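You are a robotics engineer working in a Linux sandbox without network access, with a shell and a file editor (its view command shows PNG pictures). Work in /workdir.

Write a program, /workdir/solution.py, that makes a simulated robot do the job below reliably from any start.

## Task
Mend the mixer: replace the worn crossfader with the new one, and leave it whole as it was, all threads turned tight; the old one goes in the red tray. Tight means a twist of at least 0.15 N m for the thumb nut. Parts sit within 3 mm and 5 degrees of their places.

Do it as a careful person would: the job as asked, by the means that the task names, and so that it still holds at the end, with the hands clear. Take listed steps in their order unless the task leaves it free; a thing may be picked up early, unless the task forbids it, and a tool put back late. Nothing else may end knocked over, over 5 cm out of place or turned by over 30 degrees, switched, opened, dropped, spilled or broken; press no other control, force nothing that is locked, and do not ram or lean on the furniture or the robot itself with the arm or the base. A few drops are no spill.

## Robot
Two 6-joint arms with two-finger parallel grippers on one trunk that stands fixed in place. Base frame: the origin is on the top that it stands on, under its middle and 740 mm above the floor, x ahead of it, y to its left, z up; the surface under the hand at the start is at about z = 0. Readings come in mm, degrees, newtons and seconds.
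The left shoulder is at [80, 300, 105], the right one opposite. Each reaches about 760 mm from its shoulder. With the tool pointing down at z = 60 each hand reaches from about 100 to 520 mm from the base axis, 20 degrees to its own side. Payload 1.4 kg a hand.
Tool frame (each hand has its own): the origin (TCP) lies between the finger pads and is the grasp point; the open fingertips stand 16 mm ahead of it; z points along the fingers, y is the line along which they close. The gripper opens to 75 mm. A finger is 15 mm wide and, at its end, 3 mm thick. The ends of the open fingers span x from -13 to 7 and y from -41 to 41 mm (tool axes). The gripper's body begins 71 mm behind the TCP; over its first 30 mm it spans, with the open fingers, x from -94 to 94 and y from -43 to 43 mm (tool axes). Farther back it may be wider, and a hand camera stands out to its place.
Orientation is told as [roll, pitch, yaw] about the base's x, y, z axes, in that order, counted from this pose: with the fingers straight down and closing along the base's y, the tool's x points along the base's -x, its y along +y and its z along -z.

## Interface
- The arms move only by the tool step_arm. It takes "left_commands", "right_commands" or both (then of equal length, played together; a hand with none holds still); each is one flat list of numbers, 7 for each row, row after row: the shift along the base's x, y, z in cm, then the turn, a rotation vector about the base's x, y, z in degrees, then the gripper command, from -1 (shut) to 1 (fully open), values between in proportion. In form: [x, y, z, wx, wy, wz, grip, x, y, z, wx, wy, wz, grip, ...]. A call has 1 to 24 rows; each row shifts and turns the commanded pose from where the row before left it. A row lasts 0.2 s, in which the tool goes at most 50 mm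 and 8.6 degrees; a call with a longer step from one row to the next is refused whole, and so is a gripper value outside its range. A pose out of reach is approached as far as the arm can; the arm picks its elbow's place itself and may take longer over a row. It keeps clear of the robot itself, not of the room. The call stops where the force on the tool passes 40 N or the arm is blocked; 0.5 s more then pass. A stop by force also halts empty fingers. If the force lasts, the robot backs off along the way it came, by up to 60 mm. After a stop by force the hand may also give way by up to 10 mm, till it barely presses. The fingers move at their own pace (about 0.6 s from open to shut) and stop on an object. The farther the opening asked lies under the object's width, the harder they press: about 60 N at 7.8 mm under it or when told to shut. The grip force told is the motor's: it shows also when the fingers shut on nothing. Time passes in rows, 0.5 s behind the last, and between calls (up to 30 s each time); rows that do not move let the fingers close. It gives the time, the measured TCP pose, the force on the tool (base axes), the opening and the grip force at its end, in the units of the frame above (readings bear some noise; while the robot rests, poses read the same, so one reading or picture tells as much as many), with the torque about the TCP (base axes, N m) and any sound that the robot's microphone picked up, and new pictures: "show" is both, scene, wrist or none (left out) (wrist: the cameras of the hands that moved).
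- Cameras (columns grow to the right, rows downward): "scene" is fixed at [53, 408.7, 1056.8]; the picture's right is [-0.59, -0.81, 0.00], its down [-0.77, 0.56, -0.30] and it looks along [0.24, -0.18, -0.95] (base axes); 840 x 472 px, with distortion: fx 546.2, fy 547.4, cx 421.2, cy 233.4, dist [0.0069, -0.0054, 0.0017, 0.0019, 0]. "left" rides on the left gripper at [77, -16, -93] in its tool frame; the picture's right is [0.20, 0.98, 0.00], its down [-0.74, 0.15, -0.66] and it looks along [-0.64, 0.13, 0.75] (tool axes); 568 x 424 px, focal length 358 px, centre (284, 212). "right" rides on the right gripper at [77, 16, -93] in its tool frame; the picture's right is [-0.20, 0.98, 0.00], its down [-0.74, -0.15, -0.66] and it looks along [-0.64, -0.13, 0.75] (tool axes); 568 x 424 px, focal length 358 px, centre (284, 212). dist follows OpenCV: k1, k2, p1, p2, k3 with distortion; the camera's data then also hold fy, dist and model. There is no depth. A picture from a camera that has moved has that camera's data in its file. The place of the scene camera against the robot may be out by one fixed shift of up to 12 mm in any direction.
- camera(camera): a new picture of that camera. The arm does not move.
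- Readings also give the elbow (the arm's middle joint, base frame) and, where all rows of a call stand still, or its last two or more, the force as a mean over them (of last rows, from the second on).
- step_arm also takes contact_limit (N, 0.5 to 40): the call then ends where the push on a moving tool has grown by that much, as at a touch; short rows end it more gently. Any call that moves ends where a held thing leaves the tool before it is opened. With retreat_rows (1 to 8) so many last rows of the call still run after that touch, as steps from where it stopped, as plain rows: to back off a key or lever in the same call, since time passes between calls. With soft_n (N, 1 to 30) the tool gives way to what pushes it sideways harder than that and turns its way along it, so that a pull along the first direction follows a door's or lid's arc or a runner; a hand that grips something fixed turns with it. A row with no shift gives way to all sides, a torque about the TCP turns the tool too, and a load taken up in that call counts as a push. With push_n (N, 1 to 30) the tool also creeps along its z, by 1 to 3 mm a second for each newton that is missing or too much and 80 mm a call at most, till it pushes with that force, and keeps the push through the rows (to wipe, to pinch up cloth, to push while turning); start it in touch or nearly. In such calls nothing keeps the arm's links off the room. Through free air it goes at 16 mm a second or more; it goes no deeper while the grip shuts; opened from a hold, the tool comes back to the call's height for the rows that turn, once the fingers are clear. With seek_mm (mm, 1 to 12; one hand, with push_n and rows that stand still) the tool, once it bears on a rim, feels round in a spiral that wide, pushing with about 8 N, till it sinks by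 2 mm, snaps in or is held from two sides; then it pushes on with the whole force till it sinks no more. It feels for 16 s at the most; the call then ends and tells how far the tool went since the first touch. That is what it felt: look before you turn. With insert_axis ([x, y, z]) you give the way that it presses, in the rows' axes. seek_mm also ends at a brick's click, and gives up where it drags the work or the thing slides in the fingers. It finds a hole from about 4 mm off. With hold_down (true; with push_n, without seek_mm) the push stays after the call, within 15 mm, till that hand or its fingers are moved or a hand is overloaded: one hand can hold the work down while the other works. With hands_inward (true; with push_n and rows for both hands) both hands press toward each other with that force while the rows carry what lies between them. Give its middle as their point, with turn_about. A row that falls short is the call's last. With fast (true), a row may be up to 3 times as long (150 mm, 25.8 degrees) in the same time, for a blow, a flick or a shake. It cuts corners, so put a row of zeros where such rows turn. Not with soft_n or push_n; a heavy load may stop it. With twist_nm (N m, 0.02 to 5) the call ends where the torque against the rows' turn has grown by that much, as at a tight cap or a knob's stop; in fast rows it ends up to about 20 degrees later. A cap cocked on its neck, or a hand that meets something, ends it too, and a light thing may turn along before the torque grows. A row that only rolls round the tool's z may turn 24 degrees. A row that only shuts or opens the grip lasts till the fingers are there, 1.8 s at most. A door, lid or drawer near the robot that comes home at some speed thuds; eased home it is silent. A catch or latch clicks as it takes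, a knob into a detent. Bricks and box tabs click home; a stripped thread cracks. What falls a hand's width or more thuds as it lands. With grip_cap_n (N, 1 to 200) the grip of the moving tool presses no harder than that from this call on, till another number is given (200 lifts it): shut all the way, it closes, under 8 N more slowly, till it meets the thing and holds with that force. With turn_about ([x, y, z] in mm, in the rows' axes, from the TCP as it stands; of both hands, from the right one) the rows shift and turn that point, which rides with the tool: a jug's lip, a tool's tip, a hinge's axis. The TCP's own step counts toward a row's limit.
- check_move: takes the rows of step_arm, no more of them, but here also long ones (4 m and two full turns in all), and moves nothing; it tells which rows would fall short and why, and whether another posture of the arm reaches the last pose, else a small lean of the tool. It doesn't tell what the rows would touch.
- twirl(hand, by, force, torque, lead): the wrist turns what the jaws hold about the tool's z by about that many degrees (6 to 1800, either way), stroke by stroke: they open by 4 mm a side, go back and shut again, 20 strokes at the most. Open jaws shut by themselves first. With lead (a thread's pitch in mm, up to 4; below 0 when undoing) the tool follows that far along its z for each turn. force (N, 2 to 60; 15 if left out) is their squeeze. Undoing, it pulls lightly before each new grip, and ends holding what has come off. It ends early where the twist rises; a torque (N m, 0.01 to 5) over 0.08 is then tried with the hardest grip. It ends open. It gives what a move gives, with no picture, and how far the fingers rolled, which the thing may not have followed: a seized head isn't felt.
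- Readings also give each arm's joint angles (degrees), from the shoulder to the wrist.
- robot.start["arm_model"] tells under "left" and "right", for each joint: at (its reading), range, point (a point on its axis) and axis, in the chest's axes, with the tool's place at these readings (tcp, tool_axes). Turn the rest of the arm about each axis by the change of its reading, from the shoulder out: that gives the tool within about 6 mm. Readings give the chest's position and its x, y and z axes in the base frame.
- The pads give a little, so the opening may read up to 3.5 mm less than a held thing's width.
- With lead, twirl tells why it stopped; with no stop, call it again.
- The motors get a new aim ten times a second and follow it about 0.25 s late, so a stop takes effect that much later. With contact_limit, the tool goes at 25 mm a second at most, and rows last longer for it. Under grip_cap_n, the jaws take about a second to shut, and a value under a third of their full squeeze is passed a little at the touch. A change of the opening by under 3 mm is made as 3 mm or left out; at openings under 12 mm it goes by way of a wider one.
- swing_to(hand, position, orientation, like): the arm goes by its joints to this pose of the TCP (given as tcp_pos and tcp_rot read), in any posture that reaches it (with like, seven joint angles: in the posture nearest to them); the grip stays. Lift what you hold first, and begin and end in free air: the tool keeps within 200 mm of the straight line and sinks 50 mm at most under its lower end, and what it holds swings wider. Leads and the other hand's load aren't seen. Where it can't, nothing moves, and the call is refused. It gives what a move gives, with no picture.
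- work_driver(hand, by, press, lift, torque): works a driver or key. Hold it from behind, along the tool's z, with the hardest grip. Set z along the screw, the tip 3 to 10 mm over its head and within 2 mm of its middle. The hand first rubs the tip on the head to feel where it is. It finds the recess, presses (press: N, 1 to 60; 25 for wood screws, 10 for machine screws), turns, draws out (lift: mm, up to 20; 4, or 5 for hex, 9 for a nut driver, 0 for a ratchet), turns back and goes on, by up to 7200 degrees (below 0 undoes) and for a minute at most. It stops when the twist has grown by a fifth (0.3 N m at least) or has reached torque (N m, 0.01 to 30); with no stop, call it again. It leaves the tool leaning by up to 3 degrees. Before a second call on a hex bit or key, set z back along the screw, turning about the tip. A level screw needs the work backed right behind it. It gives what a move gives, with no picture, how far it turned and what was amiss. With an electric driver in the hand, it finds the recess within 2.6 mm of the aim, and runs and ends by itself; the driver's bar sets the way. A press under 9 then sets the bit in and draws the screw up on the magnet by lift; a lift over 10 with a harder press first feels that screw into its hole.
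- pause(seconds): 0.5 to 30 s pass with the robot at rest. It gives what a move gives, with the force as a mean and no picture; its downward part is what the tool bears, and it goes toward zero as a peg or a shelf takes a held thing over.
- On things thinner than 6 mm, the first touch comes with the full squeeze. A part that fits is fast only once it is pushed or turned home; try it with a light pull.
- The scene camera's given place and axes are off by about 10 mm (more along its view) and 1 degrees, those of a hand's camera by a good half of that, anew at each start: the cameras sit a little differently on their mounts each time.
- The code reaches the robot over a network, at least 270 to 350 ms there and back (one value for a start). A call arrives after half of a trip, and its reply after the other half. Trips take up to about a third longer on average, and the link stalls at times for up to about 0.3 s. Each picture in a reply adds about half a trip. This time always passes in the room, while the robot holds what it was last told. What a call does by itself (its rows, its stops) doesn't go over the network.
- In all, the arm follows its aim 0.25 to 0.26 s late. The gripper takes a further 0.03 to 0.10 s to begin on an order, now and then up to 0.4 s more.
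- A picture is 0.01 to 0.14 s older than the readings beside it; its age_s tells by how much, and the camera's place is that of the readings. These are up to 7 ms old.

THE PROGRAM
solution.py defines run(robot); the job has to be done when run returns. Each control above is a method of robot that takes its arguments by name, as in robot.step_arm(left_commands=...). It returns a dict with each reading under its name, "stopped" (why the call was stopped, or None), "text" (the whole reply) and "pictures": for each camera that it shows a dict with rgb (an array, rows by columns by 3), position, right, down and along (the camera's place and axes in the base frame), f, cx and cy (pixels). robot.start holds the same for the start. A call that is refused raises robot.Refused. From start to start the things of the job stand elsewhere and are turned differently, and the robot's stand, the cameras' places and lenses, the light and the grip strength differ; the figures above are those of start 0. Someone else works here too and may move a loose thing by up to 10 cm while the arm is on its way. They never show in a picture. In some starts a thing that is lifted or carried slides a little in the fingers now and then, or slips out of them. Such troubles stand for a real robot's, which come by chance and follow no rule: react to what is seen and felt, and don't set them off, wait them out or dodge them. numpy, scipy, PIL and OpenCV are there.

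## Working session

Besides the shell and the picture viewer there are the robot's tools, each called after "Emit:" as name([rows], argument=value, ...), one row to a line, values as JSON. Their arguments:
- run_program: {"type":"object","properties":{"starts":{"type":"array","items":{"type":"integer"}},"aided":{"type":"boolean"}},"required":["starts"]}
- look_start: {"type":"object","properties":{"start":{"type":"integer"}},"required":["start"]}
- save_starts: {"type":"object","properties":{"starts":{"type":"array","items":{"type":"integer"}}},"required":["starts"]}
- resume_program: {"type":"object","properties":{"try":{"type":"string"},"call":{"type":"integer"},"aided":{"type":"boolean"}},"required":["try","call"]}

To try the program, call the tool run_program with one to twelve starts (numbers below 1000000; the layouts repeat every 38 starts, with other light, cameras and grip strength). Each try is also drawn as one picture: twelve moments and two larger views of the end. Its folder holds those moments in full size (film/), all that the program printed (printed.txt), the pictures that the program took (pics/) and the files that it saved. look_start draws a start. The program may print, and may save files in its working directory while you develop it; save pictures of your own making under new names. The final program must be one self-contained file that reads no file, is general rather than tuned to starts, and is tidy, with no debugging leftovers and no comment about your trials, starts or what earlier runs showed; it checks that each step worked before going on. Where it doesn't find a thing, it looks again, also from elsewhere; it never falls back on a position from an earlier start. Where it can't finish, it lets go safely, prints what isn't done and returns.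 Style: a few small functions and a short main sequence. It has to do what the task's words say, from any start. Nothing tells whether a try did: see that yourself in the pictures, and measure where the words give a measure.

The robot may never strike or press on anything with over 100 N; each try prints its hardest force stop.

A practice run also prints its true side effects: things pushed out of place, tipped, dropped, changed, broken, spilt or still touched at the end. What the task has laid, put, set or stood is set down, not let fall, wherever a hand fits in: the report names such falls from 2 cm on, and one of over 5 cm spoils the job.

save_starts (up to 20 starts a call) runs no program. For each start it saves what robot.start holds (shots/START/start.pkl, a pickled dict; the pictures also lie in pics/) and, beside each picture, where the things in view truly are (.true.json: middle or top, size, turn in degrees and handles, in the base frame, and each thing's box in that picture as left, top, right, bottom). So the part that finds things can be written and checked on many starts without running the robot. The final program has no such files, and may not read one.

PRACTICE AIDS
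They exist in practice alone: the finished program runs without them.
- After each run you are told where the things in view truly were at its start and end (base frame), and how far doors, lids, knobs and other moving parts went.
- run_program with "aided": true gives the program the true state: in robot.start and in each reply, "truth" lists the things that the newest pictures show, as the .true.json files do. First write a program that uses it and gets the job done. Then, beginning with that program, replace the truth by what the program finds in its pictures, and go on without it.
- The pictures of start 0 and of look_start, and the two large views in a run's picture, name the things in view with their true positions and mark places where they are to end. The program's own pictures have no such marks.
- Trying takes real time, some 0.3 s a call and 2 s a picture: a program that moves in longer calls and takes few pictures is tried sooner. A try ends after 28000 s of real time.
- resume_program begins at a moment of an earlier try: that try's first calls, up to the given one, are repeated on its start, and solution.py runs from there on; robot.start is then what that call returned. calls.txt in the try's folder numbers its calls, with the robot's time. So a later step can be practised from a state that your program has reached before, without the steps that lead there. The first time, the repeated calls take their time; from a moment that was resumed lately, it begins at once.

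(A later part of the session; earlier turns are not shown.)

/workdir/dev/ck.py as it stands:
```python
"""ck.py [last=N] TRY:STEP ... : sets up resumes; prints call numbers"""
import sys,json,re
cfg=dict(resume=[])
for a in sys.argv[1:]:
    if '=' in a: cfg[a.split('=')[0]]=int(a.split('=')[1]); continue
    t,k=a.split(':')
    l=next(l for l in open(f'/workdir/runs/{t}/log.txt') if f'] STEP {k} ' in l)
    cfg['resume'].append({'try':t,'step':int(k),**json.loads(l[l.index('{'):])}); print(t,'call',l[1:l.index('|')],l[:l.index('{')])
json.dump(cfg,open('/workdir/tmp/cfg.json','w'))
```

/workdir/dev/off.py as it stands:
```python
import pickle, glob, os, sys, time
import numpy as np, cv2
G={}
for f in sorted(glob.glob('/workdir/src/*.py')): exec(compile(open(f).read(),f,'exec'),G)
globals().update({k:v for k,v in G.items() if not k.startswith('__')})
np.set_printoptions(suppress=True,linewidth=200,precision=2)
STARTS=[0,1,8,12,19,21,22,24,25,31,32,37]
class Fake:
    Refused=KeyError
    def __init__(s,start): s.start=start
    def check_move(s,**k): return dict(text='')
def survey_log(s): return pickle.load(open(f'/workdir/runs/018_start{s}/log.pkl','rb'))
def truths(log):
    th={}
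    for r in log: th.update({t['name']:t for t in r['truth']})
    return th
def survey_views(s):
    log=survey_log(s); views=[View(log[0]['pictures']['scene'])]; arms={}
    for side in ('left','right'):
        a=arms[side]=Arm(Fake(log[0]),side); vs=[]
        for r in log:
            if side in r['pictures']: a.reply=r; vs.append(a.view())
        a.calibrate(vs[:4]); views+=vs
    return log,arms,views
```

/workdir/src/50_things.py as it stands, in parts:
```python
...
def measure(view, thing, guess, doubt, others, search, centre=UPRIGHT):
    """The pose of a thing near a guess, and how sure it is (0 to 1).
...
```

Emit:
run_program(starts=[1,8,12,24,31,37], aided=true)

```text
start 1: the program ran to its end; ended at 2185 s after 756 calls; force stops 1, the hardest at 42 N; side effects: none; picture: runs/029_start1/film.png
truly, at the start (base frame, mm): scratch mixer middle [295.0, 89.0, 38.0], turned -139.0 degrees; face plate middle [246.0, 145.0, 69.0], turned -139.0 degrees; new crossfader middle [125.0, -33.0, 10.0], turned -70.0 degrees; black fader cap middle [297.0, 141.0, 72.0], turned -139.0 degrees; thumb nut middle [151.0, 125.0, 69.0], turned -139.0 degrees; black fader cap middle [243.0, 94.0, 72.0], turned -139.0 degrees; red fader cap middle [225.0, 169.0, 72.0], turned -139.0 degrees; scrap tray top [395.0, 347.0, 4.0], turned 151.0 degrees; red tray middle [395.0, 347.0, 13.0], turned 151.0 degrees; cable tie tub middle [389.0, -346.0, 56.0], turned -135.0 degrees; jack packet middle [297.0, -424.0, 20.0], turned -128.0 degrees; leaflet middle [718.0, 267.0, 133.0], turned -156.0 degrees; contact cleaner tin middle [212.0, -509.0, 70.0], turned -135.0 degrees
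truly, at the end (base frame, mm): scratch mixer middle [296.0, 89.0, 38.0], turned -139.0 degrees; face plate middle [245.0, 145.0, 69.0], turned -139.0 degrees; new crossfader middle [225.0, 170.0, 54.0], turned 41.0 degrees; thumb nut middle [279.0, 237.0, 69.0], turned -26.0 degrees; black fader cap middle [298.0, 142.0, 72.0], turned -139.0 degrees; thumb nut middle [151.0, 125.0, 69.0], turned -36.0 degrees; black fader cap middle [244.0, 94.0, 72.0], turned 41.0 degrees; red fader cap middle [225.0, 170.0, 72.0], turned -140.0 degrees; worn crossfader middle [398.0, 347.0, 23.0], turned 151.0 degrees; scrap tray top [395.0, 347.0, 4.0], turned 151.0 degrees; jack packet middle [297.0, -424.0, 20.0], turned -128.0 degrees; contact cleaner tin middle [212.0, -509.0, 70.0], turned -135.0 degrees; cable tie tub middle [389.0, -346.0, 56.0], turned -135.0 degrees; red tray middle [395.0, 347.0, 13.0], turned 151.0 degrees
[694] Trouble: stopped in row 1 (left hand): the force on the tool passed its limit at 42 N (the readings are from a
[756] The mixer is mended.

start 8: the program ran to its end; ended at 157 s after 28 calls; force stops 0; side effects: none; picture: runs/029_start8/film.png
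truly, at the start (base frame, mm): scratch mixer middle [378.0, -279.0, 38.0], turned -40.0 degrees; face plate middle [329.0, -336.0, 69.0], turned -40.0 degrees; new crossfader middle [625.0, -299.0, 10.0], turned 101.0 degrees; thumb nut middle [234.0, -317.0, 69.0], turned -40.0 degrees; black fader cap middle [326.0, -285.0, 72.0], turned -40.0 degrees; thumb nut middle [364.0, -427.0, 69.0], turned -40.0 degrees; black fader cap middle [381.0, -331.0, 72.0], turned -40.0 degrees; red fader cap middle [309.0, -361.0, 72.0], turned -40.0 degrees; worn crossfader middle [309.0, -361.0, 54.0], turned -40.0 degrees; scrap tray top [161.0, -120.0, 4.0], turned -20.0 degrees; red tray middle [161.0, -120.0, 13.0], turned -20.0 degrees; leaflet middle [440.0, 224.0, 133.0], turned -56.0 degrees; gaffer roll middle [64.0, 700.0, 24.0], turned -45.0 degrees
truly, at the end (base frame, mm): scratch mixer middle [378.0, -279.0, 38.0], turned -40.0 degrees; face plate middle [329.0, -336.0, 69.0], turned -40.0 degrees; new crossfader middle [625.0, -299.0, 10.0], turned 101.0 degrees; thumb nut middle [234.0, -317.0, 69.0], turned -40.0 degrees; black fader cap middle [326.0, -285.0, 72.0], turned -40.0 degrees; thumb nut middle [364.0, -427.0, 69.0], turned -40.0 degrees; black fader cap middle [381.0, -331.0, 72.0], turned -40.0 degrees; red fader cap middle [309.0, -361.0, 72.0], turned -40.0 degrees; worn crossfader middle [309.0, -361.0, 54.0], turned -40.0 degrees; scrap tray top [161.0, -120.0, 4.0], turned -20.0 degrees; red tray middle [161.0, -120.0, 13.0], turned -20.0 degrees; leaflet middle [440.0, 224.0, 133.0], turned -56.0 degrees
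[18] Trouble: there is no way to move the new crossfader.
[20] Trouble: there is no way to move the new crossfader.
[22] Trouble: there is no way to move the new crossfader.
[24] Trouble: there is no way to move the new crossfader.
[28] Not done: stand up the new crossfader, pull off the left cap, pull off the right cap, pull off the red cap, un

start 12: the program ran to its end; ended at 2033 s after 687 calls; force stops 0; side effects: none; picture: runs/029_start12/film.png
truly, at the start (base frame, mm): scratch mixer middle [341.0, 231.0, 38.0], turned -129.0 degrees; face plate middle [283.0, 278.0, 69.0], turned -129.0 degrees; thumb nut middle [300.0, 374.0, 69.0], turned -129.0 degrees; black fader cap middle [334.0, 283.0, 72.0], turned -129.0 degrees; thumb nut middle [193.0, 241.0, 69.0], turned -129.0 degrees; black fader cap middle [289.0, 227.0, 72.0], turned -129.0 degrees; red fader cap middle [258.0, 298.0, 72.0], turned -129.0 degrees; worn crossfader middle [258.0, 298.0, 54.0], turned -129.0 degrees; scrap tray top [518.0, 388.0, 4.0], turned -143.0 degrees; cable tie tub middle [460.0, -346.0, 56.0], turned -135.0 degrees; jack packet middle [368.0, -424.0, 20.0], turned -128.0 degrees; red tray middle [518.0, 388.0, 13.0], turned -143.0 degrees; contact cleaner tin middle [283.0, -509.0, 70.0], turned -135.0 degrees; leaflet middle [796.0, 317.0, 133.0], turned -153.0 degrees
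truly, at the end (base frame, mm): scratch mixer middle [342.0, 231.0, 38.0], turned -129.0 degrees; face plate middle [283.0, 277.0, 69.0], turned -129.0 degrees; new crossfader middle [259.0, 298.0, 54.0], turned 51.0 degrees; thumb nut middle [301.0, 374.0, 69.0], turned -30.0 degrees; black fader cap middle [335.0, 283.0, 72.0], turned -127.0 degrees; thumb nut middle [193.0, 242.0, 69.0], turned -31.0 degrees; black fader cap middle [290.0, 227.0, 72.0], turned -129.0 degrees; red fader cap middle [259.0, 298.0, 72.0], turned -129.0 degrees; worn crossfader middle [508.0, 385.0, 23.0], turned 82.0 degrees; scrap tray top [518.0, 388.0, 4.0], turned -143.0 degrees; contact cleaner tin middle [283.0, -509.0, 70.0], turned -135.0 degrees; jack packet middle [368.0, -424.0, 20.0], turned -128.0 degrees; cable tie tub middle [460.0, -346.0, 56.0], turned -135.0 degrees; red tray middle [518.0, 388.0, 13.0], turned -143.0 degrees
[687] The mixer is mended.

start 24: the program ran to its end; ended at 1983 s after 688 calls; force stops 0; side effects: none; picture: runs/029_start24/film.png
truly, at the start (base frame, mm): scratch mixer middle [408.0, -188.0, 38.0], turned -38.0 degrees; face plate middle [363.0, -247.0, 69.0], turned -38.0 degrees; new crossfader middle [483.0, -421.0, 10.0], turned -36.0 degrees; thumb nut middle [267.0, -233.0, 69.0], turned -38.0 degrees; black fader cap middle [357.0, -196.0, 72.0], turned -38.0 degrees; thumb nut middle [401.0, -336.0, 69.0], turned -38.0 degrees; black fader cap middle [414.0, -240.0, 72.0], turned -38.0 degrees; red fader cap middle [343.0, -273.0, 72.0], turned -38.0 degrees; worn crossfader middle [343.0, -273.0, 54.0], turned -38.0 degrees; scrap tray top [243.0, 17.0, 4.0], turned -68.0 degrees; leaflet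 middle [466.0, 242.0, 133.0], turned -47.0 degrees; red tray middle [243.0, 17.0, 13.0], turned -68.0 degrees
truly, at the end (base frame, mm): scratch mixer middle [408.0, -188.0, 38.0], turned -38.0 degrees; face plate middle [362.0, -248.0, 69.0], turned -38.0 degrees; new crossfader middle [343.0, -273.0, 54.0], turned -38.0 degrees; thumb nut middle [266.0, -233.0, 69.0], turned 91.0 degrees; black fader cap middle [357.0, -196.0, 72.0], turned -38.0 degrees; thumb nut middle [401.0, -337.0, 69.0], turned 24.0 degrees; black fader cap middle [414.0, -240.0, 72.0], turned -37.0 degrees; red fader cap middle [343.0, -273.0, 72.0], turned -38.0 degrees; worn crossfader middle [243.0, 15.0, 23.0], turned 112.0 degrees; scrap tray top [243.0, 17.0, 4.0], turned -68.0 degrees; leaflet middle [466.0, 242.0, 133.0], turned -47.0 degrees; red tray middle [243.0, 17.0, 13.0], turned -68.0 degrees
[471] Trouble: the right nut is not where it was.
[688] The mixer is mended.

start 31: the program ran to its end; ended at 1350 s after 641 calls; force stops 0; side effects: none; picture: runs/029_start31/film.png
truly, at the start (base frame, mm): scratch mixer middle [240.0, 23.0, 38.0], turned 172.0 degrees; face plate middle [249.0, 97.0, 69.0], turned 172.0 degrees; new crossfader middle [25.0, -137.0, 10.0], turned 107.0 degrees; thumb nut middle [340.0, 133.0, 69.0], turned 172.0 degrees; black fader cap middle [280.0, 56.0, 72.0], turned 172.0 degrees; thumb nut middle [171.0, 155.0, 69.0], turned 172.0 degrees; black fader cap middle [209.0, 65.0, 72.0], turned 172.0 degrees; red fader cap middle [254.0, 129.0, 72.0], turned 172.0 degrees; scrap tray top [482.0, 111.0, 4.0], turned -162.0 degrees; red tray middle [482.0, 111.0, 13.0], turned -162.0 degrees; leaflet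 middle [611.0, -208.0, 133.0], turned 166.0 degrees
truly, at the end (base frame, mm): scratch mixer middle [240.0, 23.0, 38.0], turned 172.0 degrees; face plate middle [249.0, 97.0, 69.0], turned 172.0 degrees; new crossfader middle [320.0, 250.0, 10.0], turned 179.0 degrees; thumb nut middle [340.0, 133.0, 69.0], turned 172.0 degrees; black fader cap middle [280.0, 56.0, 72.0], turned 172.0 degrees; thumb nut middle [171.0, 155.0, 69.0], turned 172.0 degrees; black fader cap middle [209.0, 65.0, 72.0], turned 172.0 degrees; red fader cap middle [254.0, 129.0, 72.0], turned 172.0 degrees; worn crossfader middle [254.0, 129.0, 54.0], turned 172.0 degrees; scrap tray top [482.0, 111.0, 4.0], turned -162.0 degrees; cable tie tub middle [-70.0, -420.0, 56.0], turned 180.0 degrees; red tray middle [482.0, 111.0, 13.0], turned -162.0 degrees; leaflet middle [611.0, -208.0, 133.0], turned 166.0 degrees
[163] Trouble: the fingers do not get around the new crossfader.
[320] Trouble: the new crossfader does not stand.
[480] Trouble: the new crossfader does not stand.
[637] Trouble: the new crossfader does not stand.
[641] Not done: stand up the new crossfader, pull off the left cap, pull off the right cap, pull off the red cap, un

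start 37: the program ran to its end; ended at 2091 s after 778 calls; force stops 0; side effects: none; picture: runs/029_start37/film.png
truly, at the start (base frame, mm): scratch mixer middle [368.0, -209.0, 38.0], turned 128.0 degrees; face plate middle [427.0, -163.0, 69.0], turned 128.0 degrees; new crossfader middle [-9.0, -195.0, 10.0], turned -117.0 degrees; thumb nut middle [516.0, -202.0, 69.0], turned 128.0 degrees; black fader cap middle [420.0, -214.0, 72.0], turned 128.0 degrees; thumb nut middle [412.0, -67.0, 69.0], turned 128.0 degrees; black fader cap middle [376.0, -157.0, 72.0], turned 128.0 degrees; red fader cap middle [452.0, -144.0, 72.0], turned 128.0 degrees; worn crossfader middle [452.0, -144.0, 54.0], turned 128.0 degrees; scrap tray top [417.0, -571.0, 4.0], turned 157.0 degrees; red tray middle [417.0, -571.0, 13.0], turned 157.0 degrees
truly, at the end (base frame, mm): scratch mixer middle [367.0, -210.0, 38.0], turned 128.0 degrees; face plate middle [425.0, -164.0, 69.0], turned 128.0 degrees; thumb nut middle [516.0, -203.0, 69.0], turned -139.0 degrees; black fader cap middle [419.0, -215.0, 72.0], turned 127.0 degrees; thumb nut middle [412.0, -68.0, 69.0], turned -137.0 degrees; black fader cap middle [375.0, -158.0, 72.0], turned 127.0 degrees; red fader cap middle [452.0, -144.0, 72.0], turned 127.0 degrees; worn crossfader middle [420.0, -572.0, 23.0], turned 157.0 degrees; scrap tray top [417.0, -571.0, 4.0], turned 157.0 degrees; red tray middle [417.0, -571.0, 13.0], turned 157.0 degrees
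[778] The mixer is mended.
```

```bash
cd /workdir
cat dev/lg.sh; grep -v "^\[[0-9|]*\]    \. " runs/029_start31/log.txt | sed -n 1,62p | cut -c1-200
```

```text
#!/bin/sh
# lg.sh TRY from to [grep -v pattern]
awk -F'[][|]' -v a=$2 -v b=$3 '$2>=a && $2<=b' runs/$1/log.txt | sed -e 's/  */ /g; s/\[ /[/g; s/ \]/]/g; s/|[0-9]*\] \./]/; s/{"side.*//; s/; the commanded.*//; s/.grip_cap_n.: /cap/' | cut -c1-${W:-190}
[7|21] find mixer 10 (array([228.1,  11.9,  -3.5]), 173)
[16|61] find red tray 17 (array([477. , 103. ,   2.2]), 19)
[16|61] find new crossfader 17 (array([   8.2, -148.6,    7.9]), -72)
[19|79] find mixer 1 (array([244.7,  15.6,   3.9]), 174)
[19|79] locate mixer at [244.7  15.6   3.9] up [-0.  0.  1.] hd 174 truth [([240.0, 23.0, 38.0], 172.0)]
[19|79] SURVEY left [('mixer', array([244.7,  15.6]), 174), ('red tray', array([477., 103.]), 19), ('new crossfader', array([   8.2, -148.6]), -72)]
[19|79] STEP 0 stand_up new crossfader {"side": "left", "tcp": [180.8, 166.3, 150.8]}
[20|79]    check left hand would fall short: row 15, 16 (row 15: the arm would meet the other arm; short by 30.0 mm and 2.0 degrees; another posture of the arm reaches
[23|79]    check right hand would fall short: row 23, 24 (row 23: the arm would meet the robot's body; short by 56.0 mm and 0.0 degrees; no clear posture reaches the l
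[24|79]    check right hand would fall short: row 22, 23, 24 (row 22: the arm would meet the robot's body; short by 7.0 mm and 0.0 degrees; no clear posture reaches th
[25|79]    check right hand would fall short: row 23, 24 (row 23: the arm would meet the robot's body; short by 53.0 mm and 0.0 degrees; no clear posture reaches the l
[26|79]    check right hand would fall short: row 21, 22, 23, 24 (row 21: the arm would meet the robot's body; short by 4.0 mm and 1.0 degrees; no clear posture reache
[27|79]    check right hand would fall short: row 19, 20, 21, 22, 23, 24 (row 19: the arm would meet the robot's body; short by 34.0 mm and 9.0 degrees; no clear postu
[28|79]    check right hand would fall short: row 18, 19, 20, 21, 22, 23, 24 (row 18: the arm would meet the robot's body; short by 15.0 mm and 4.0 degrees; no clear p
[29|79]    check right hand would fall short: row 24 (row 24: the arm would meet the robot's body; short by 34.0 mm and 0.0 degrees; no clear posture reaches the last 
[30|79]    check right hand would fall short: row 24 (row 24: the arm would meet the robot's body; short by 34.0 mm and 0.0 degrees; no clear posture reaches the last 
[31|79]    check right hand would fall short: row 24 (row 24: the arm would meet the robot's body; short by 35.0 mm and 0.0 degrees; no clear posture reaches the last 
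[32|79]    check right hand would fall short: row 24 (row 24: the arm would meet the robot's body; short by 34.0 mm and 0.0 degrees; no clear posture reaches the last 
[33|79]    check right hand would fall short: row 18, 19, 20, 21, 22, 23, 24 (row 18: the arm would meet the robot's body; short by 32.0 mm and 8.0 degrees; no clear p
[34|79]    check right hand would fall short: row 18, 19, 20, 21, 22, 23, 24 (row 18: the arm would meet the robot's body; short by 33.0 mm and 8.0 degrees; no clear p
[36|79]    check right hand would fall short: row 18, 19, 20, 21, 22, 23, 24 (row 18: the arm would meet the robot's body; short by 14.0 mm and 3.0 degrees; another po
[37|79]    check right hand would fall short: row 18, 19, 20, 21, 22, 23, 24 (row 18: the arm would meet the robot's body; short by 24.0 mm and 5.0 degrees; another po
[38|79]    check right hand would fall short: row 11, 12, 13, 14, 15, 16, 17, 18, 19, 20, 21, 22, 23, 24 (row 11: the arm would meet the other arm; short by 17.0 mm an
[39|79]    check right hand would fall short: row 11, 12, 13, 14, 15, 16, 17, 18, 19, 20, 21, 22, 23, 24 (row 11: the arm would meet the other arm; short by 18.0 mm an
[40|79]    check right hand would fall short: row 12, 13, 14, 15, 16, 17, 18, 19, 20, 21, 22, 23, 24 (row 12: the arm would meet the robot's body; short by 9.0 mm and 
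[41|79]    check right hand would fall short: row 12, 13, 14, 15, 16, 17, 18, 19, 20, 21, 22, 23, 24 (row 12: the arm would meet the robot's body; short by 29.0 mm and
[43|79]    check right hand would fall short: row 19, 20, 21, 22, 23, 24 (row 19: the arm would meet the robot's body; short by 44.0 mm and 9.0 degrees; another postur
[44|79]    check right hand would fall short: row 18, 19, 20, 21, 22, 23, 24 (row 18: the arm would meet the robot's body; short by 12.0 mm and 2.0 degrees; another po
[45|79]    check right hand would fall short: row 13, 14, 15, 16, 17, 18, 19, 20, 21, 22, 23, 24 (row 13: the arm would meet the other arm; short by 19.0 mm and 1.0 de
[46|79]    check right hand would fall short: row 11, 12, 13, 14, 15, 16, 17, 18, 19, 20, 21, 22, 23, 24 (row 11: the arm would meet the other arm; short by 15.0 mm an
[47|79]    check right hand would fall short: row 13, 14, 15, 16, 17, 18, 19, 20, 21, 22, 23, 24 (row 13: the arm would meet the robot's body; short by 48.0 mm and 12.
[48|79]    check right hand would fall short: row 12, 13, 14, 15, 16, 17, 18, 19, 20, 21, 22, 23, 24 (row 12: the arm would meet the robot's body; short by 29.0 mm and
[49|79]    check right hand would fall short: row 22, 23, 24 (row 22: the arm would meet the robot's body; short by 6.0 mm and 2.0 degrees; another posture of the arm 
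[50|79]    check right hand would fall short: row 23, 24 (row 23: the arm would meet the robot's body; short by 66.0 mm and 3.0 degrees; another posture of the arm rea
[51|79]    check right hand would fall short: row 22, 23, 24 (row 22: the arm would meet the robot's body; short by 12.0 mm and 5.0 degrees; another posture of the arm
[52|79]    check right hand would fall short: row 20, 21, 22, 23, 24 (row 20: the arm would meet the robot's body; short by 14.0 mm and 5.0 degrees; another posture of
[53|79]    check right hand would fall short: row 16, 17, 18, 19, 20, 21, 22, 23, 24 (row 16: the arm would meet the robot's body; short by 10.0 mm and 2.0 degrees; an
[54|79]    check right hand would fall short: row 16, 17, 18, 19, 20, 21, 22, 23, 24 (row 16: the arm would meet the robot's body; short by 10.0 mm and 2.0 degrees; an
[56|79]    check right hand would fall short: row 11, 12, 13, 14, 15, 16, 17, 18, 19, 20, 21, 22, 23, 24 (row 11: the arm would meet the other arm; short by 52.0 mm an
[57|79]    check right hand would fall short: row 17, 18, 19, 20, 21, 22, 23, 24 (row 17: the arm would meet the robot's body; short by 77.0 mm and 14.0 degrees; no cl
[58|79]    check right hand would fall short: row 17, 18, 19, 20, 21, 22, 23, 24 (row 17: the arm would meet the robot's body; short by 77.0 mm and 14.0 degrees; no cl
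[59|79]    check right hand would fall short: row 11, 12, 13, 14, 15, 16, 17, 18, 19, 20, 21, 22, 23, 24 (row 11: the arm would meet the other arm; short by 53.0 mm an
[60|79]    check right hand would fall short: row 12, 13, 14, 15, 16, 17, 18, 19, 20, 21, 22, 23, 24 (row 12: the arm would meet the robot's body; short by 24.0 mm and
[61|79]    check right hand would fall short: row 12, 13, 14, 15, 16, 17, 18, 19, 20, 21, 22, 23, 24 (row 12: the arm would meet the robot's body; short by 25.0 mm and
[63|79]    check right hand would fall short: row 17, 18, 19, 20, 21, 22, 23, 24 (row 17: the arm would meet the robot's body; short by 45.0 mm and 9.0 degrees; anothe
[64|79]    check right hand would fall short: row 17, 18, 19, 20, 21, 22, 23, 24 (row 17: the arm would meet the robot's body; short by 45.0 mm and 9.0 degrees; anothe
[65|79]    check right hand would fall short: row 11, 12, 13, 14, 15, 16, 17, 18, 19, 20, 21, 22, 23, 24 (row 11: the arm would meet the other arm; short by 15.0 mm an
[66|79]    check right hand would fall short: row 11, 12, 13, 14, 15, 16, 17, 18, 19, 20, 21, 22, 23, 24 (row 11: the arm would meet the other arm; short by 8.0 mm and
[67|79]    check right hand would fall short: row 12, 13, 14, 15, 16, 17, 18, 19, 20, 21, 22, 23, 24 (row 12: the arm would meet the robot's body; short by 4.0 mm and 
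[68|79]    check right hand would fall short: row 12, 13, 14, 15, 16, 17, 18, 19, 20, 21, 22, 23, 24 (row 12: the arm would meet the robot's body; short by 24.0 mm and
[70|79]    check right hand would fall short: row 18, 19, 20, 21, 22, 23, 24 (row 18: the arm would meet the robot's body; short by 40.0 mm and 7.0 degrees; another po
[71|79]    check right hand would fall short: row 18, 19, 20, 21, 22, 23, 24 (row 18: the arm would meet the robot's body; short by 31.0 mm and 5.0 degrees; another po
[72|79]    check right hand would fall short: row 12, 13, 14, 15, 16, 17, 18, 19, 20, 21, 22, 23, 24 (row 12: the arm would meet the other arm; short by 23.0 mm and 2.
[73|79]    check right hand would fall short: row 11, 12, 13, 14, 15, 16, 17, 18, 19, 20, 21, 22, 23, 24 (row 11: the arm would meet the other arm; short by 18.0 mm an
[74|79]    check right hand would fall short: row 13, 14, 15, 16, 17, 18, 19, 20, 21, 22, 23, 24 (row 13: the arm would meet the robot's body; short by 50.0 mm and 12.
[75|79]    check right hand would fall short: row 13, 14, 15, 16, 17, 18, 19, 20, 21, 22, 23, 24 (row 13: the arm would meet the robot's body; short by 50.0 mm and 12.
[77|79]    check right hand would fall short: row 19, 20, 21, 22, 23, 24 (row 19: the arm would meet the robot's body; short by 31.0 mm and 7.0 degrees; another postur
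[78|79]    check right hand would fall short: row 19, 20, 21, 22, 23, 24 (row 19: the arm would meet the robot's body; short by 28.0 mm and 6.0 degrees; another postur
[79|79]    check right hand would fall short: row 11, 12, 13, 14, 15, 16, 17, 18, 19, 20, 21, 22, 23, 24 (row 11: the arm would meet the other arm; short by 41.0 mm an
[80|79]    check right hand would fall short: row 12, 13, 14, 15, 16, 17, 18, 19, 20, 21, 22, 23, 24 (row 12: the arm would meet the other arm; short by 50.0 mm and 3.
[81|79]    check right hand would fall short: row 12, 13, 14, 15, 16, 17, 18, 19, 20, 21, 22, 23, 24 (row 12: the arm would meet the robot's body; short by 19.0 mm and
[82|79]    check right hand would fall short: row 12, 13, 14, 15, 16, 17, 18, 19, 20, 21, 22, 23, 24 (row 12: the arm would meet the robot's body; short by 19.0 mm and
```

```bash
cd /workdir && grep -v "^\[[0-9|]*\]    \. " runs/029_start8/log.txt | head -12 | cut -c1-220; W=200 sh dev/lg.sh 029_start1 680 696; W=200 sh dev/lg.sh 029_start24 462 474
```

```text
[7|21] find mixer 10 (array([ 393.2, -264.8,   15.6]), -37)
[16|60] find red tray 17 (array([161.5, -92.7,  -0.1]), 160)
[16|60] find new crossfader 17 (array([ 623.7, -299.1,    9.2]), -73)
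[18|78] find mixer 1 (array([ 380.4, -288.7,    0. ]), -37)
[18|78] locate mixer at [ 380.4 -288.7    0. ] up [ 0.1 -0.   1. ] hd -37 truth [([378.0, -279.0, 38.0], -40.0)]
[18|78] SURVEY right [('mixer', array([ 380.4, -288.7]), -37), ('red tray', array([161.5, -92.7]), 160), ('new crossfader', array([ 623.7, -299.1]), -73)]
[18|78] STEP 0 stand_up new crossfader {"side": "right", "tcp": [251.4, -324.4, 150.0]}
[18|78] PRINT Trouble: there is no way to move the new crossfader.
[20|100] PRINT Trouble: there is no way to move the new crossfader.
[22|117] PRINT Trouble: there is no way to move the new crossfader.
[24|134] PRINT Trouble: there is no way to move the new crossfader.
[28|156] PRINT Not done: stand up the new crossfader, pull off the left cap, pull off the right cap, pull off the red cap, unscrew the left nut, unscrew the right nut, lift off the face plate, scrap the worn crossfader, 
[680] l 11 d [-0.6 0.5 -0.2] [-0.2 -0.5 -0.] -> [219.6 160.3 97.9] [-1. -4.2 -48.9] gap 13.4 F [0.3 0. 1.1] Tz 0.0 PIC 
[680|2034] track red cap True q=0.63 moved [0.2 -0.1 0. -0.1 0. -0.1] miss [1.2 -2. -21.1]
[680|2034] inspect red cap q=0.58 moved [0. -0. -0. -0. -0. 0.]
[681] l 11 d [-0.6 0.2 -0.3] [-0.1 0.2 0.1] -> [219.4 160. 97.8] [-1.1 -4.1 -48.8] gap 13.4 F [0.2 -0.9 -0.6] Tz -0.01 PIC 
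[681|2038] track red cap True q=0.62 moved [-0.1 -0.2 0.1 0.1 -0. -0.] miss [1.2 -1.9 -21.1]
[681|2038] inspect red cap q=0.59 moved [0. -0.1 -0.1 -0. -0. 0.]
[682] l 11 d [-0.5 0.4 -0.] [0.1 -0.1 0.] -> [219.2 160.3 97.3] [-1. -4.3 -48.9] gap 13.4 F [1. -0.2 0.3] Tz -0.02 PIC 
[682|2041] track red cap True q=0.63 moved [-0. -0.1 0.1 -0.1 0. -0.] miss [1.3 -2. -21.1]
[682|2041] inspect red cap q=0.53 moved [0. -0. -0. -0. -0. 0.]
[683] l 5 d [0. 0. -8.] [0. 0. 0.] -> [219. 161.4 90.9] [-0.7 -4.4 -48.7] gap 13.4 F [-0.3 -1.4 1.7] Tz 0.0 
[684] l 20 d [0. -0. 0.] [0. 0. 0.] -> [219.2 160.7 89.2] [-0.8 -4.2 -48.6] gap 13.4 F [-0.3 0. 0.4] Tz -0.03 
[685] l 3 d [0. 0. -8.] [0. 0. 0.] -> [219. 160.7 88.1] [-0.8 -4.3 -48.6] gap 13.4 F [0.2 0.2 7.2] Tz -0.01 
[686] l 1 d [0. 0. -5.] [0. 0. 0.] -> [218.8 160.5 87.8] [-0.7 -4.6 -48.7] gap 13.4 F [3.7 -1.3 9.1] Tz -0.03 
[687] l 1 d [0. 0. -5.] [0.1 0.2 0.] -> [218.7 160.5 87.7] [-0.7 -5.1 -48.3] gap 13.4 F [1.7 -1.2 14.7] Tz 0.09 
[688] l 1 d [0. 0. -5.] [0.5 0.5 -0.2] -> [218.7 160.4 87.] [-0.8 -4.9 -48.3] gap 13.4 F [-1.9 0.6 17.4] Tz 0.05 
[689] l 1 d [0. 0. -5.] [0.3 0.3 -0.3] -> [218.5 160.1 86.7] [-0.6 -4.8 -48.6] gap 13.4 F [-1.9 1.3 20.6] Tz 0.09 
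[690] l 1 d [0. 0. -5.] [0.2 0.4 0.] -> [218.9 161. 85.5] [-0.9 -4.6 -48.3] gap 13.4 F [-1.3 -0.4 24.1] Tz 0.14 
[691] l 1 d [0. 0. -5.] [0.2 0.1 -0.2] -> [217.2 161.5 83.2] [-0.8 -4. -48.5] gap 13.4 F [-0.1 -1.4 27.4] Tz 0.12 
[692] l 1 d [0. 0. -5.] [-0.1 -0.1 -0.1] -> [216.9 161.6 82.7] [-0.8 -3.9 -48.5] gap 13.4 F [0.6 -2.6 31.4] Tz 0.13 
[693] l 1 d [0. 0. -5.] [-0.3 -0.3 -0.1] -> [216.8 161.5 82.4] [-0.8 -4.2 -48.4] gap 13.4 F [1. -1.9 37.3] Tz 0.13 
[694] l 1 d [0. 0. -5.] [0. 0. -0.1] -> [218.4 161.1 88.4] [-0.5 -5.3 -48.3] gap 13.4 F [0.6 -0.6 5.9] Tz -0.01 STOP stopped in row 1 (left hand): the force on the tool passed its limit at 42 N (the r
[694|2059] PRINT Trouble: stopped in row 1 (left hand): the force on the tool passed its limit at 42 N (the readings are from after the stop)
[695] l 1 d [-0.1 0.5 0.] [0. -0.3 -0.5] -> [218.6 160.7 88.8] [-0.4 -5.5 -48.6] gap 13.4 F [1.3 -0.9 6.3] Tz 0.01 
[696] l 4 d [0. 0. 30.] [0. 0. 0.] -> [217.5 162.2 111.6] [-0.5 -4.5 -48.7] gap 13.4 F [-0.2 0.2 -1.] Tz 0.03 
[462] r 6 d [0.6 -1.2 -0.7] [-0.7 0.6 0.3] -> [80.3 78.4 86.3] [-0.6 -0.3 135.1] gap 41.3 F [0.6 0.4 -0.6] Tz 0.01 PIC 
[462|1390] find right nut 1 (array([81.3, 77.5, 1.2]), 0)
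[462|1390] locate right nut at [81.3 77.5 1.2] up [0. 0. 1.] hd -0 truth [([67.0, 96.0, 8.0], 119.0)]
[463] r 13 d [1. -1. -45.2] [-0.1 0.1 -0.2] -> [80.6 78. 41.6] [-0.5 -0.4 134.8] gap 41.3 F [1. 1. -0.7] Tz 0.0 
[464] r 1 d [0. 0. -5.] [0. 0. 0.] -> [80.3 78.9 39.] [-0.7 -0.6 134.8] gap 41.3 F [0.1 0.6 0.4] Tz 0.01 
[465] r 1 d [0. 0. -5.] [-0.3 0. 0.] -> [80.8 77.9 34.3] [-0.4 -0.4 134.8] gap 41.3 F [0.1 0.2 0.2] Tz 0.0 
[466] r 1 d [0. 0. -5.] [0.1 0. 0.] -> [80.8 79. 29.9] [-0.5 -0.5 134.7] gap 41.3 F [-0.6 0.5 -0.2] Tz -0.02 
[467] r 1 d [0. 0. -5.] [-0.1 -0.1 0.1] -> [81. 79.2 24.1] [-0.5 -0.5 134.7] gap 41.3 F [-0.9 0.8 1.2] Tz -0.02 
[468] r 1 d [0. 0. -5.] [0. 0. 0.1] -> [81.7 78.7 20.5] [-0.4 -0.4 134.7] gap 41.3 F [-0.7 -3.3 2.7] Tz -0.05 
[469] r 1 d [0. 0. -5.] [0. -0.1 0.1] -> [79.9 78.9 20.6] [-0.9 -0.5 135.] gap 41.3 F [-0.5 3.2 5.6] Tz 0.0 
[470] r 2 d [-0.7 0.9 15.] [0.7 0. -0.1] -> [80.9 77.4 23.5] [-0.6 -0.3 134.9] gap 41.3 F [0.2 -1.7 -1.1] Tz -0.04 
[470|1402] feel_level right nut level 4.2
[471] r 11 d [1.2 -1.6 10.9] [-0.2 0.1 0.] -> [81.3 76.3 35.6] [-0.5 -0.2 135.1] gap 41.3 F [0.3 -0.4 -1.1] Tz -0.04 PIC 
[471|1406] track right nut False q=0.00 moved [-0.1 0.1 0. -0. -0. 0.] miss [0.8 -0.1 -31.3]
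[471|1406] PRINT Trouble: the right nut is not where it was.
[472] r 1 d [0. 0. 0.] [0. 0. 0.] -> [81.3 76.4 35.6] [-0.5 -0.2 135.1] gap 41.3 F [0.6 0.3 0.1] Tz -0.05 
[473] r 6 d [0.1 -0.3 50.] [0. 0. 0.] -> [81.6 76.2 83.6] [-0.4 0. 135.1] gap 41.3 F [-0.1 0.4 -0.9] Tz 0.01 PIC 
```

```bash
cd /workdir && cat > dev/lg.sh <<'EOF'
#!/bin/sh
# lg.sh TRY from to [grep pattern]
awk -F'[][|]' -v a=$2 -v b=$3 '$2>=a && $2<=b' runs/$1/log.txt | grep -v '    check ' | grep -E "${4:-.}" | sed -e 's/  */ /g; s/\[ /[/g; s/ \]/]/g; s/|[0-9]*\] \./]/; s/{"side.*//; s/; the commanded.*//; s/.grip_cap_n.: /cap/' | cut -c1-${W:-190}
EOF
W=150 sh dev/lg.sh 029_start1 738 754; W=150 sh dev/lg.sh 029_start24 473 490 'locate|find'; W=170 sh dev/lg.sh 029_start31 19 330 'plan|locate|PRINT|inspect'| head -50
```

```text
[738] l 20 d [0. -0. 0.] [0. 0. 0.] -> [221.2 157.4 95.2] [-0.8 -5.2 -48.7] gap 13.4 F [-0.8 0.1 6.3] Tz 0.02 
[739] l 3 d [0. 0. -8.] [0. 0. 0.] -> [220.7 158.3 90.6] [-0.7 -4.8 -48.8] gap 13.4 F [-0.7 0.5 1.2] Tz 0.01 
[740] l 3 d [0. 0. 16.] [0. 0. 0.] -> [221.2 158.9 95.8] [-0.7 -4.1 -48.8] gap 13.4 F [-0.8 0.7 -1.6] Tz -0.01 
[741] l 11 d [-1.5 1. 1.1] [-0.5 0.1 -0.1] -> [219.8 158.7 98.5] [-1.3 -4.8 -48.8] gap 13.4 F [0. -1. 1.] Tz -0.02 PIC 
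[741|2153] track red cap True q=0.61 moved [0.1 -0.3 0.3 0.1 -0.1 0.1] miss [0.5 -1.3 -20.4]
[741|2153] inspect red cap q=0.60 moved [-0.1 0.1 -0. 0. 0. -0.]
[742] l 11 d [0.2 0.6 -1.3] [0.5 -0. 0.1] -> [220.4 159. 97.6] [-0.9 -4.7 -48.9] gap 13.4 F [0.1 -0.9 0.1] Tz 0.01 PIC 
[742|2157] track red cap True q=0.63 moved [-0.1 -0.1 -0.1 -0.1 0.1 -0.1] miss [0.5 -1.1 -20.3]
[742|2157] inspect red cap q=0.55 moved [-0.1 0.1 -0. 0. 0. -0.]
[743] l 11 d [-0.5 0.4 -0.5] [0. 0.2 -0.] -> [219.8 159.5 96.1] [-1.3 -4.2 -48.7] gap 13.4 F [-0.1 0.2 0.6] Tz -0.04 PIC 
[743|2160] track red cap True q=0.62 moved [-0.1 0.1 -0.2 0.1 0. 0.] miss [0.3 -1. -20.3]
[743|2160] inspect red cap q=0.55 moved [-0.1 0.1 -0. 0. 0. -0.]
[744] l 5 d [0. 0. -8.] [0. 0. 0.] -> [220.5 159.3 90.5] [-1.1 -4.5 -48.8] gap 13.4 F [0.9 -0.1 0.3] Tz 0.01 
[745] l 20 d [0. -0. 0.] [0. 0. 0.] -> [220.8 159.4 88.9] [-1.1 -4.3 -48.8] gap 13.4 F [-0.1 0. 0.4] Tz -0.02 
[746] l 3 d [0. 0. -8.] [0. 0. 0.] -> [220.8 159.2 86.5] [-1.1 -4.5 -48.8] gap 13.4 F [1.5 -1.5 6.8] Tz -0.01 
[747] l 1 d [0. 0. -5.] [0. 0. 0.] -> [220.8 159.3 86.2] [-1.1 -5. -48.8] gap 13.4 F [1.6 -0.5 8.7] Tz 0.0 
[748] l 1 d [0. 0. -5.] [0.3 0.3 0.] -> [220.4 159.2 85.6] [-1. -5. -48.9] gap 13.4 F [0.3 -0.8 13.] Tz 0.02 
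[749] l 1 d [0. 0. -5.] [0.3 0.3 0.1] -> [220.5 159.2 85.1] [-1.1 -5. -48.8] gap 13.4 F [0.6 0.5 17.5] Tz 0.01 
[750] l 1 d [0. 0. -5.] [0.3 0.3 0.] -> [220.3 159.1 84.8] [-1. -4.9 -48.8] gap 13.4 F [1.5 0.2 21.4] Tz -0.02 
[751] l 1 d [0. 0. -5.] [0.2 0.3 0.] -> [220.6 159.1 83.6] [-1. -4.9 -48.6] gap 13.4 F [0. -1.1 23.5] Tz 0.02 HEARD snap 
[752] l 4 d [0.8 -0.4 28.5] [-1.4 -1.9 0.] -> [221. 159.7 85.6] [-1. -4.9 -48.5] gap 13.4 F [1.3 -1.9 1.9] Tz -0.02 
[753] l 1 d [0. 0. 0.] [0. 0. 0.] -> [221.1 159.7 85.5] [-1. -5. -48.8] gap 31.4 F [1.1 -1.7 0.9] Tz 0.0 
[754] l 6 d [-0.9 0.7 50.] [0. 0. 0.] -> [220.1 160.7 130.4] [-1.1 -4.6 -48.9] gap 31.4 F [0.2 0.5 -1.6] Tz 0.01 PIC 
[477|1416] find right nut 1 (array([153.6, 103.4, 4.2]), 84)
[477|1416] locate right nut at [153.6 103.4 4.2] up [-0. 0. 1.] hd -6 truth [([142.0, 130.0, 8.0], 110.0)]
[481|1425] find right nut 1 (array([156.1, 109.9, 4.2]), -6)
[481|1425] locate right nut at [156.1 109.9 4.2] up [-0. -0. 1.] hd -6 truth [([142.0, 130.0, 8.0], 110.0)]
[19|79] locate mixer at [244.7 15.6 3.9] up [-0. 0. 1.] hd 174 truth [([240.0, 23.0, 38.0], 172.0)]
[125|79] plan new crossfader w21.4 lean20 to [302.8 269.4 10.] roll -22->-19
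[129|151] locate new crossfader at [-5.8 -156. 19.] up [0. -1. -0.] hd -72 truth [([25.0, -137.0, 10.0], 107.0)]
[137|170] plan new crossfader w21.4 lean20 to [302.8 269.4 10.] roll -24->-19
[141|182] inspect new crossfader q=0.31 moved [-4.6 -1.2 -2.7 -0.3 1.2 -0.]
[151|196] locate new crossfader at [309.5 269.1 11.3] up [0. -1. -0.] hd 15 truth [([301.0, 288.0, 10.0], -167.0)]
[155|196] plan new crossfader w7.8 lean37 to [360. 260. 1.4] roll -65->7
[158|229] locate new crossfader at [302.5 273.8 6.8] up [0. -1. -0.] hd 14 truth [([301.0, 288.0, 10.0], -167.0)]
[163|248] PRINT Trouble: the fingers do not get around the new crossfader.
[171|251] plan new crossfader w21.4 lean0 to [280. 229. 10.] roll -9->-12
[174|280] locate new crossfader at [307.2 269.3 10.5] up [-0. -1. -0.] hd 15 truth [([301.0, 287.0, 10.0], -167.0)]
[179|292] plan new crossfader w21.4 lean0 to [280. 229. 10.] roll -16->-12
[181|298] inspect new crossfader q=0.38 moved [0.1 -0. -1. 0. -1.5 0.]
[191|312] locate new crossfader at [281.3 229.2 9.6] up [-0. -1. 0.] hd 0 truth [([281.0, 250.0, 10.0], 179.0)]
[197|312] plan new crossfader w21.4 lean0 to [280. 229. 10.] roll -13->-12
[199|338] locate new crossfader at [282.6 229.4 10.6] up [-0. -1. 0.] hd 0 truth [([281.0, 250.0, 10.0], 179.0)]
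[205|355] plan new crossfader w21.4 lean0 to [280. 229. 10.] roll -13->-12
[207|360] inspect new crossfader q=0.35 moved [-0.1 0. -0.8 -0. -1. 0.]
[217|374] locate new crossfader at [280.3 229.3 9.4] up [0. -1. 0.] hd -0 truth [([281.0, 250.0, 10.0], 179.0)]
[223|374] plan new crossfader w21.4 lean0 to [280. 229. 10.] roll -13->-12
[225|401] locate new crossfader at [281.5 229.5 10.5] up [-0. -1. 0.] hd -0 truth [([281.0, 250.0, 10.0], 179.0)]
[230|415] plan new crossfader w21.4 lean0 to [280. 229. 10.] roll -13->-12
[232|420] inspect new crossfader q=0.35 moved [0.1 -0. -1.4 -0. -1.5 0.]
[242|435] locate new crossfader at [280.9 230.2 9.7] up [-0. -1. 0.] hd 0 truth [([281.0, 250.0, 10.0], 179.0)]
[248|435] plan new crossfader w21.4 lean0 to [280. 229. 10.] roll -13->-12
[250|461] locate new crossfader at [281.9 229.7 10.3] up [-0. -1. 0.] hd 0 truth [([281.0, 250.0, 10.0], 179.0)]
[257|481] plan new crossfader w21.4 lean0 to [280. 229. 10.] roll -13->-12
[259|486] inspect new crossfader q=0.34 moved [0. -0. -1.2 -0. -0.8 0.]
[269|500] locate new crossfader at [282. 230.1 9.3] up [0. -1. 0.] hd -0 truth [([281.0, 250.0, 10.0], 178.0)]
[275|500] plan new crossfader w21.4 lean0 to [280. 229. 10.] roll -12->-12
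[277|526] locate new crossfader at [281.4 229.3 10.6] up [-0. -1. 0.] hd -0 truth [([281.0, 250.0, 10.0], 178.0)]
[282|539] plan new crossfader w21.4 lean0 to [280. 229. 10.] roll -13->-12
[284|544] inspect new crossfader q=0.37 moved [-0.3 0. -0.7 -0. -1.2 0.]
[294|558] locate new crossfader at [282.5 229.9 9.6] up [-0. -1. 0.] hd 0 truth [([282.0, 250.0, 10.0], 179.0)]
[300|558] plan new crossfader w21.4 lean0 to [280. 229. 10.] roll -13->-12
[302|583] locate new crossfader at [283. 229.7 10.8] up [-0. -1. 0.] hd 0 truth [([282.0, 250.0, 10.0], 179.0)]
[308|599] plan new crossfader w21.4 lean0 to [280. 229. 10.] roll -13->-12
[310|604] inspect new crossfader q=0.34 moved [-0.4 0. -0.2 0. -0.1 -0.]
[320|618] locate new crossfader at [280.6 229.2 9.5] up [0. -1. 0.] hd -0 truth [([280.0, 250.0, 10.0], 179.0)]
[320|618] PRINT Trouble: the new crossfader does not stand.
[328|623] plan new crossfader w21.4 lean0 to [280. 229. 10.] roll -13->-12
[330|646] locate new crossfader at [281.2 229.3 10.8] up [-0. -1. 0.] hd 0 truth [([280.0, 250.0, 10.0], 179.0)]
```

```bash
cd /workdir && W=150 sh dev/lg.sh 029_start31 158 163; python3 dev/show.py 029_start31 0.75 3 159_t 160_t 163_t
```

```text
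[158] l 12 d [0.5 0.4 -44.4] [0. 0. 0.] -> [299.8 310.1 83.5] [-2.7 37.6 102.7] gap 26.2 F [0.4 0.3 0.5] Tz -0.03 PIC 
[158|229] find new crossfader 1 (array([302.5, 273.8, 6.8]), 14)
[158|229] locate new crossfader at [302.5 273.8 6.8] up [0. -1. -0.] hd 14 truth [([301.0, 288.0, 10.0], -167.0)]
[159] l 15 d [-11.4 17.2 -46.7] [0.1 0.9 -0.1] -> [288. 327.1 36.4] [-1.4 37.3 103.6] gap 26.2 F [-0.2 0.3 -0.1] Tz -0.01 PIC 
[159|234] track new crossfader True q=0.84 moved [-0.5 -0.7 2.1 -9.8 -2. -0.1] miss [14.1 -54. -27.4]
[160] l 13 d [3.8 -14. -24.5] [-9.8 -2.3 -0.4] -> [293.3 316.9 18.5] [-1.2 47.2 104.] gap 26.0 F [0. 5.1 5.7] Tz -0.15 PIC 
[160|238] track new crossfader True q=0.60 moved [-1.4 -2.2 -0.8 -0.1 -0.2 -0.2] miss [7.4 -45.9 -10.3]
[161] l 11 d [-3.1 -6. -7.4] [-0.2 -0.4 -0.8] -> [293.6 316.7 18.] [-1.8 47. 103.8] gap 26.0 F [-2.2 10.8 13.6] Tz -0.37 PIC 
[161|241] track new crossfader True q=0.62 moved [-0. -0.5 -0.6 -0.1 -0.1 -0.1] miss [7.1 -46.2 -10.4]
[162] l 11 d [-3.6 -6.3 -7.3] [-0.7 -0.1 -1.1] -> [291.9 315.4 16.6] [-0.8 47.3 104.2] gap 26.0 F [-3.2 14. 20.8] Tz -0.54 PIC 
[162|245] track new crossfader True q=0.60 moved [-1.8 -1.2 -1. -0.1 -0.1 -0.1] miss [7. -46.1 -10.]
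[163] l 11 d [-4. -6.3 -6.7] [-0.3 -0.7 -0.8] -> [291.7 315.3 16.5] [-2.1 47.5 103.7] gap 25.9 F [-4.3 18.4 30.5] Tz -0.68 PIC 
[163|248] track new crossfader True q=0.60 moved [-0.2 -0.8 -1.5 0.1 -0.1 0.1] miss [7. -46.8 -11.4]
[163|248] PRINT Trouble: the fingers do not get around the new crossfader.
```

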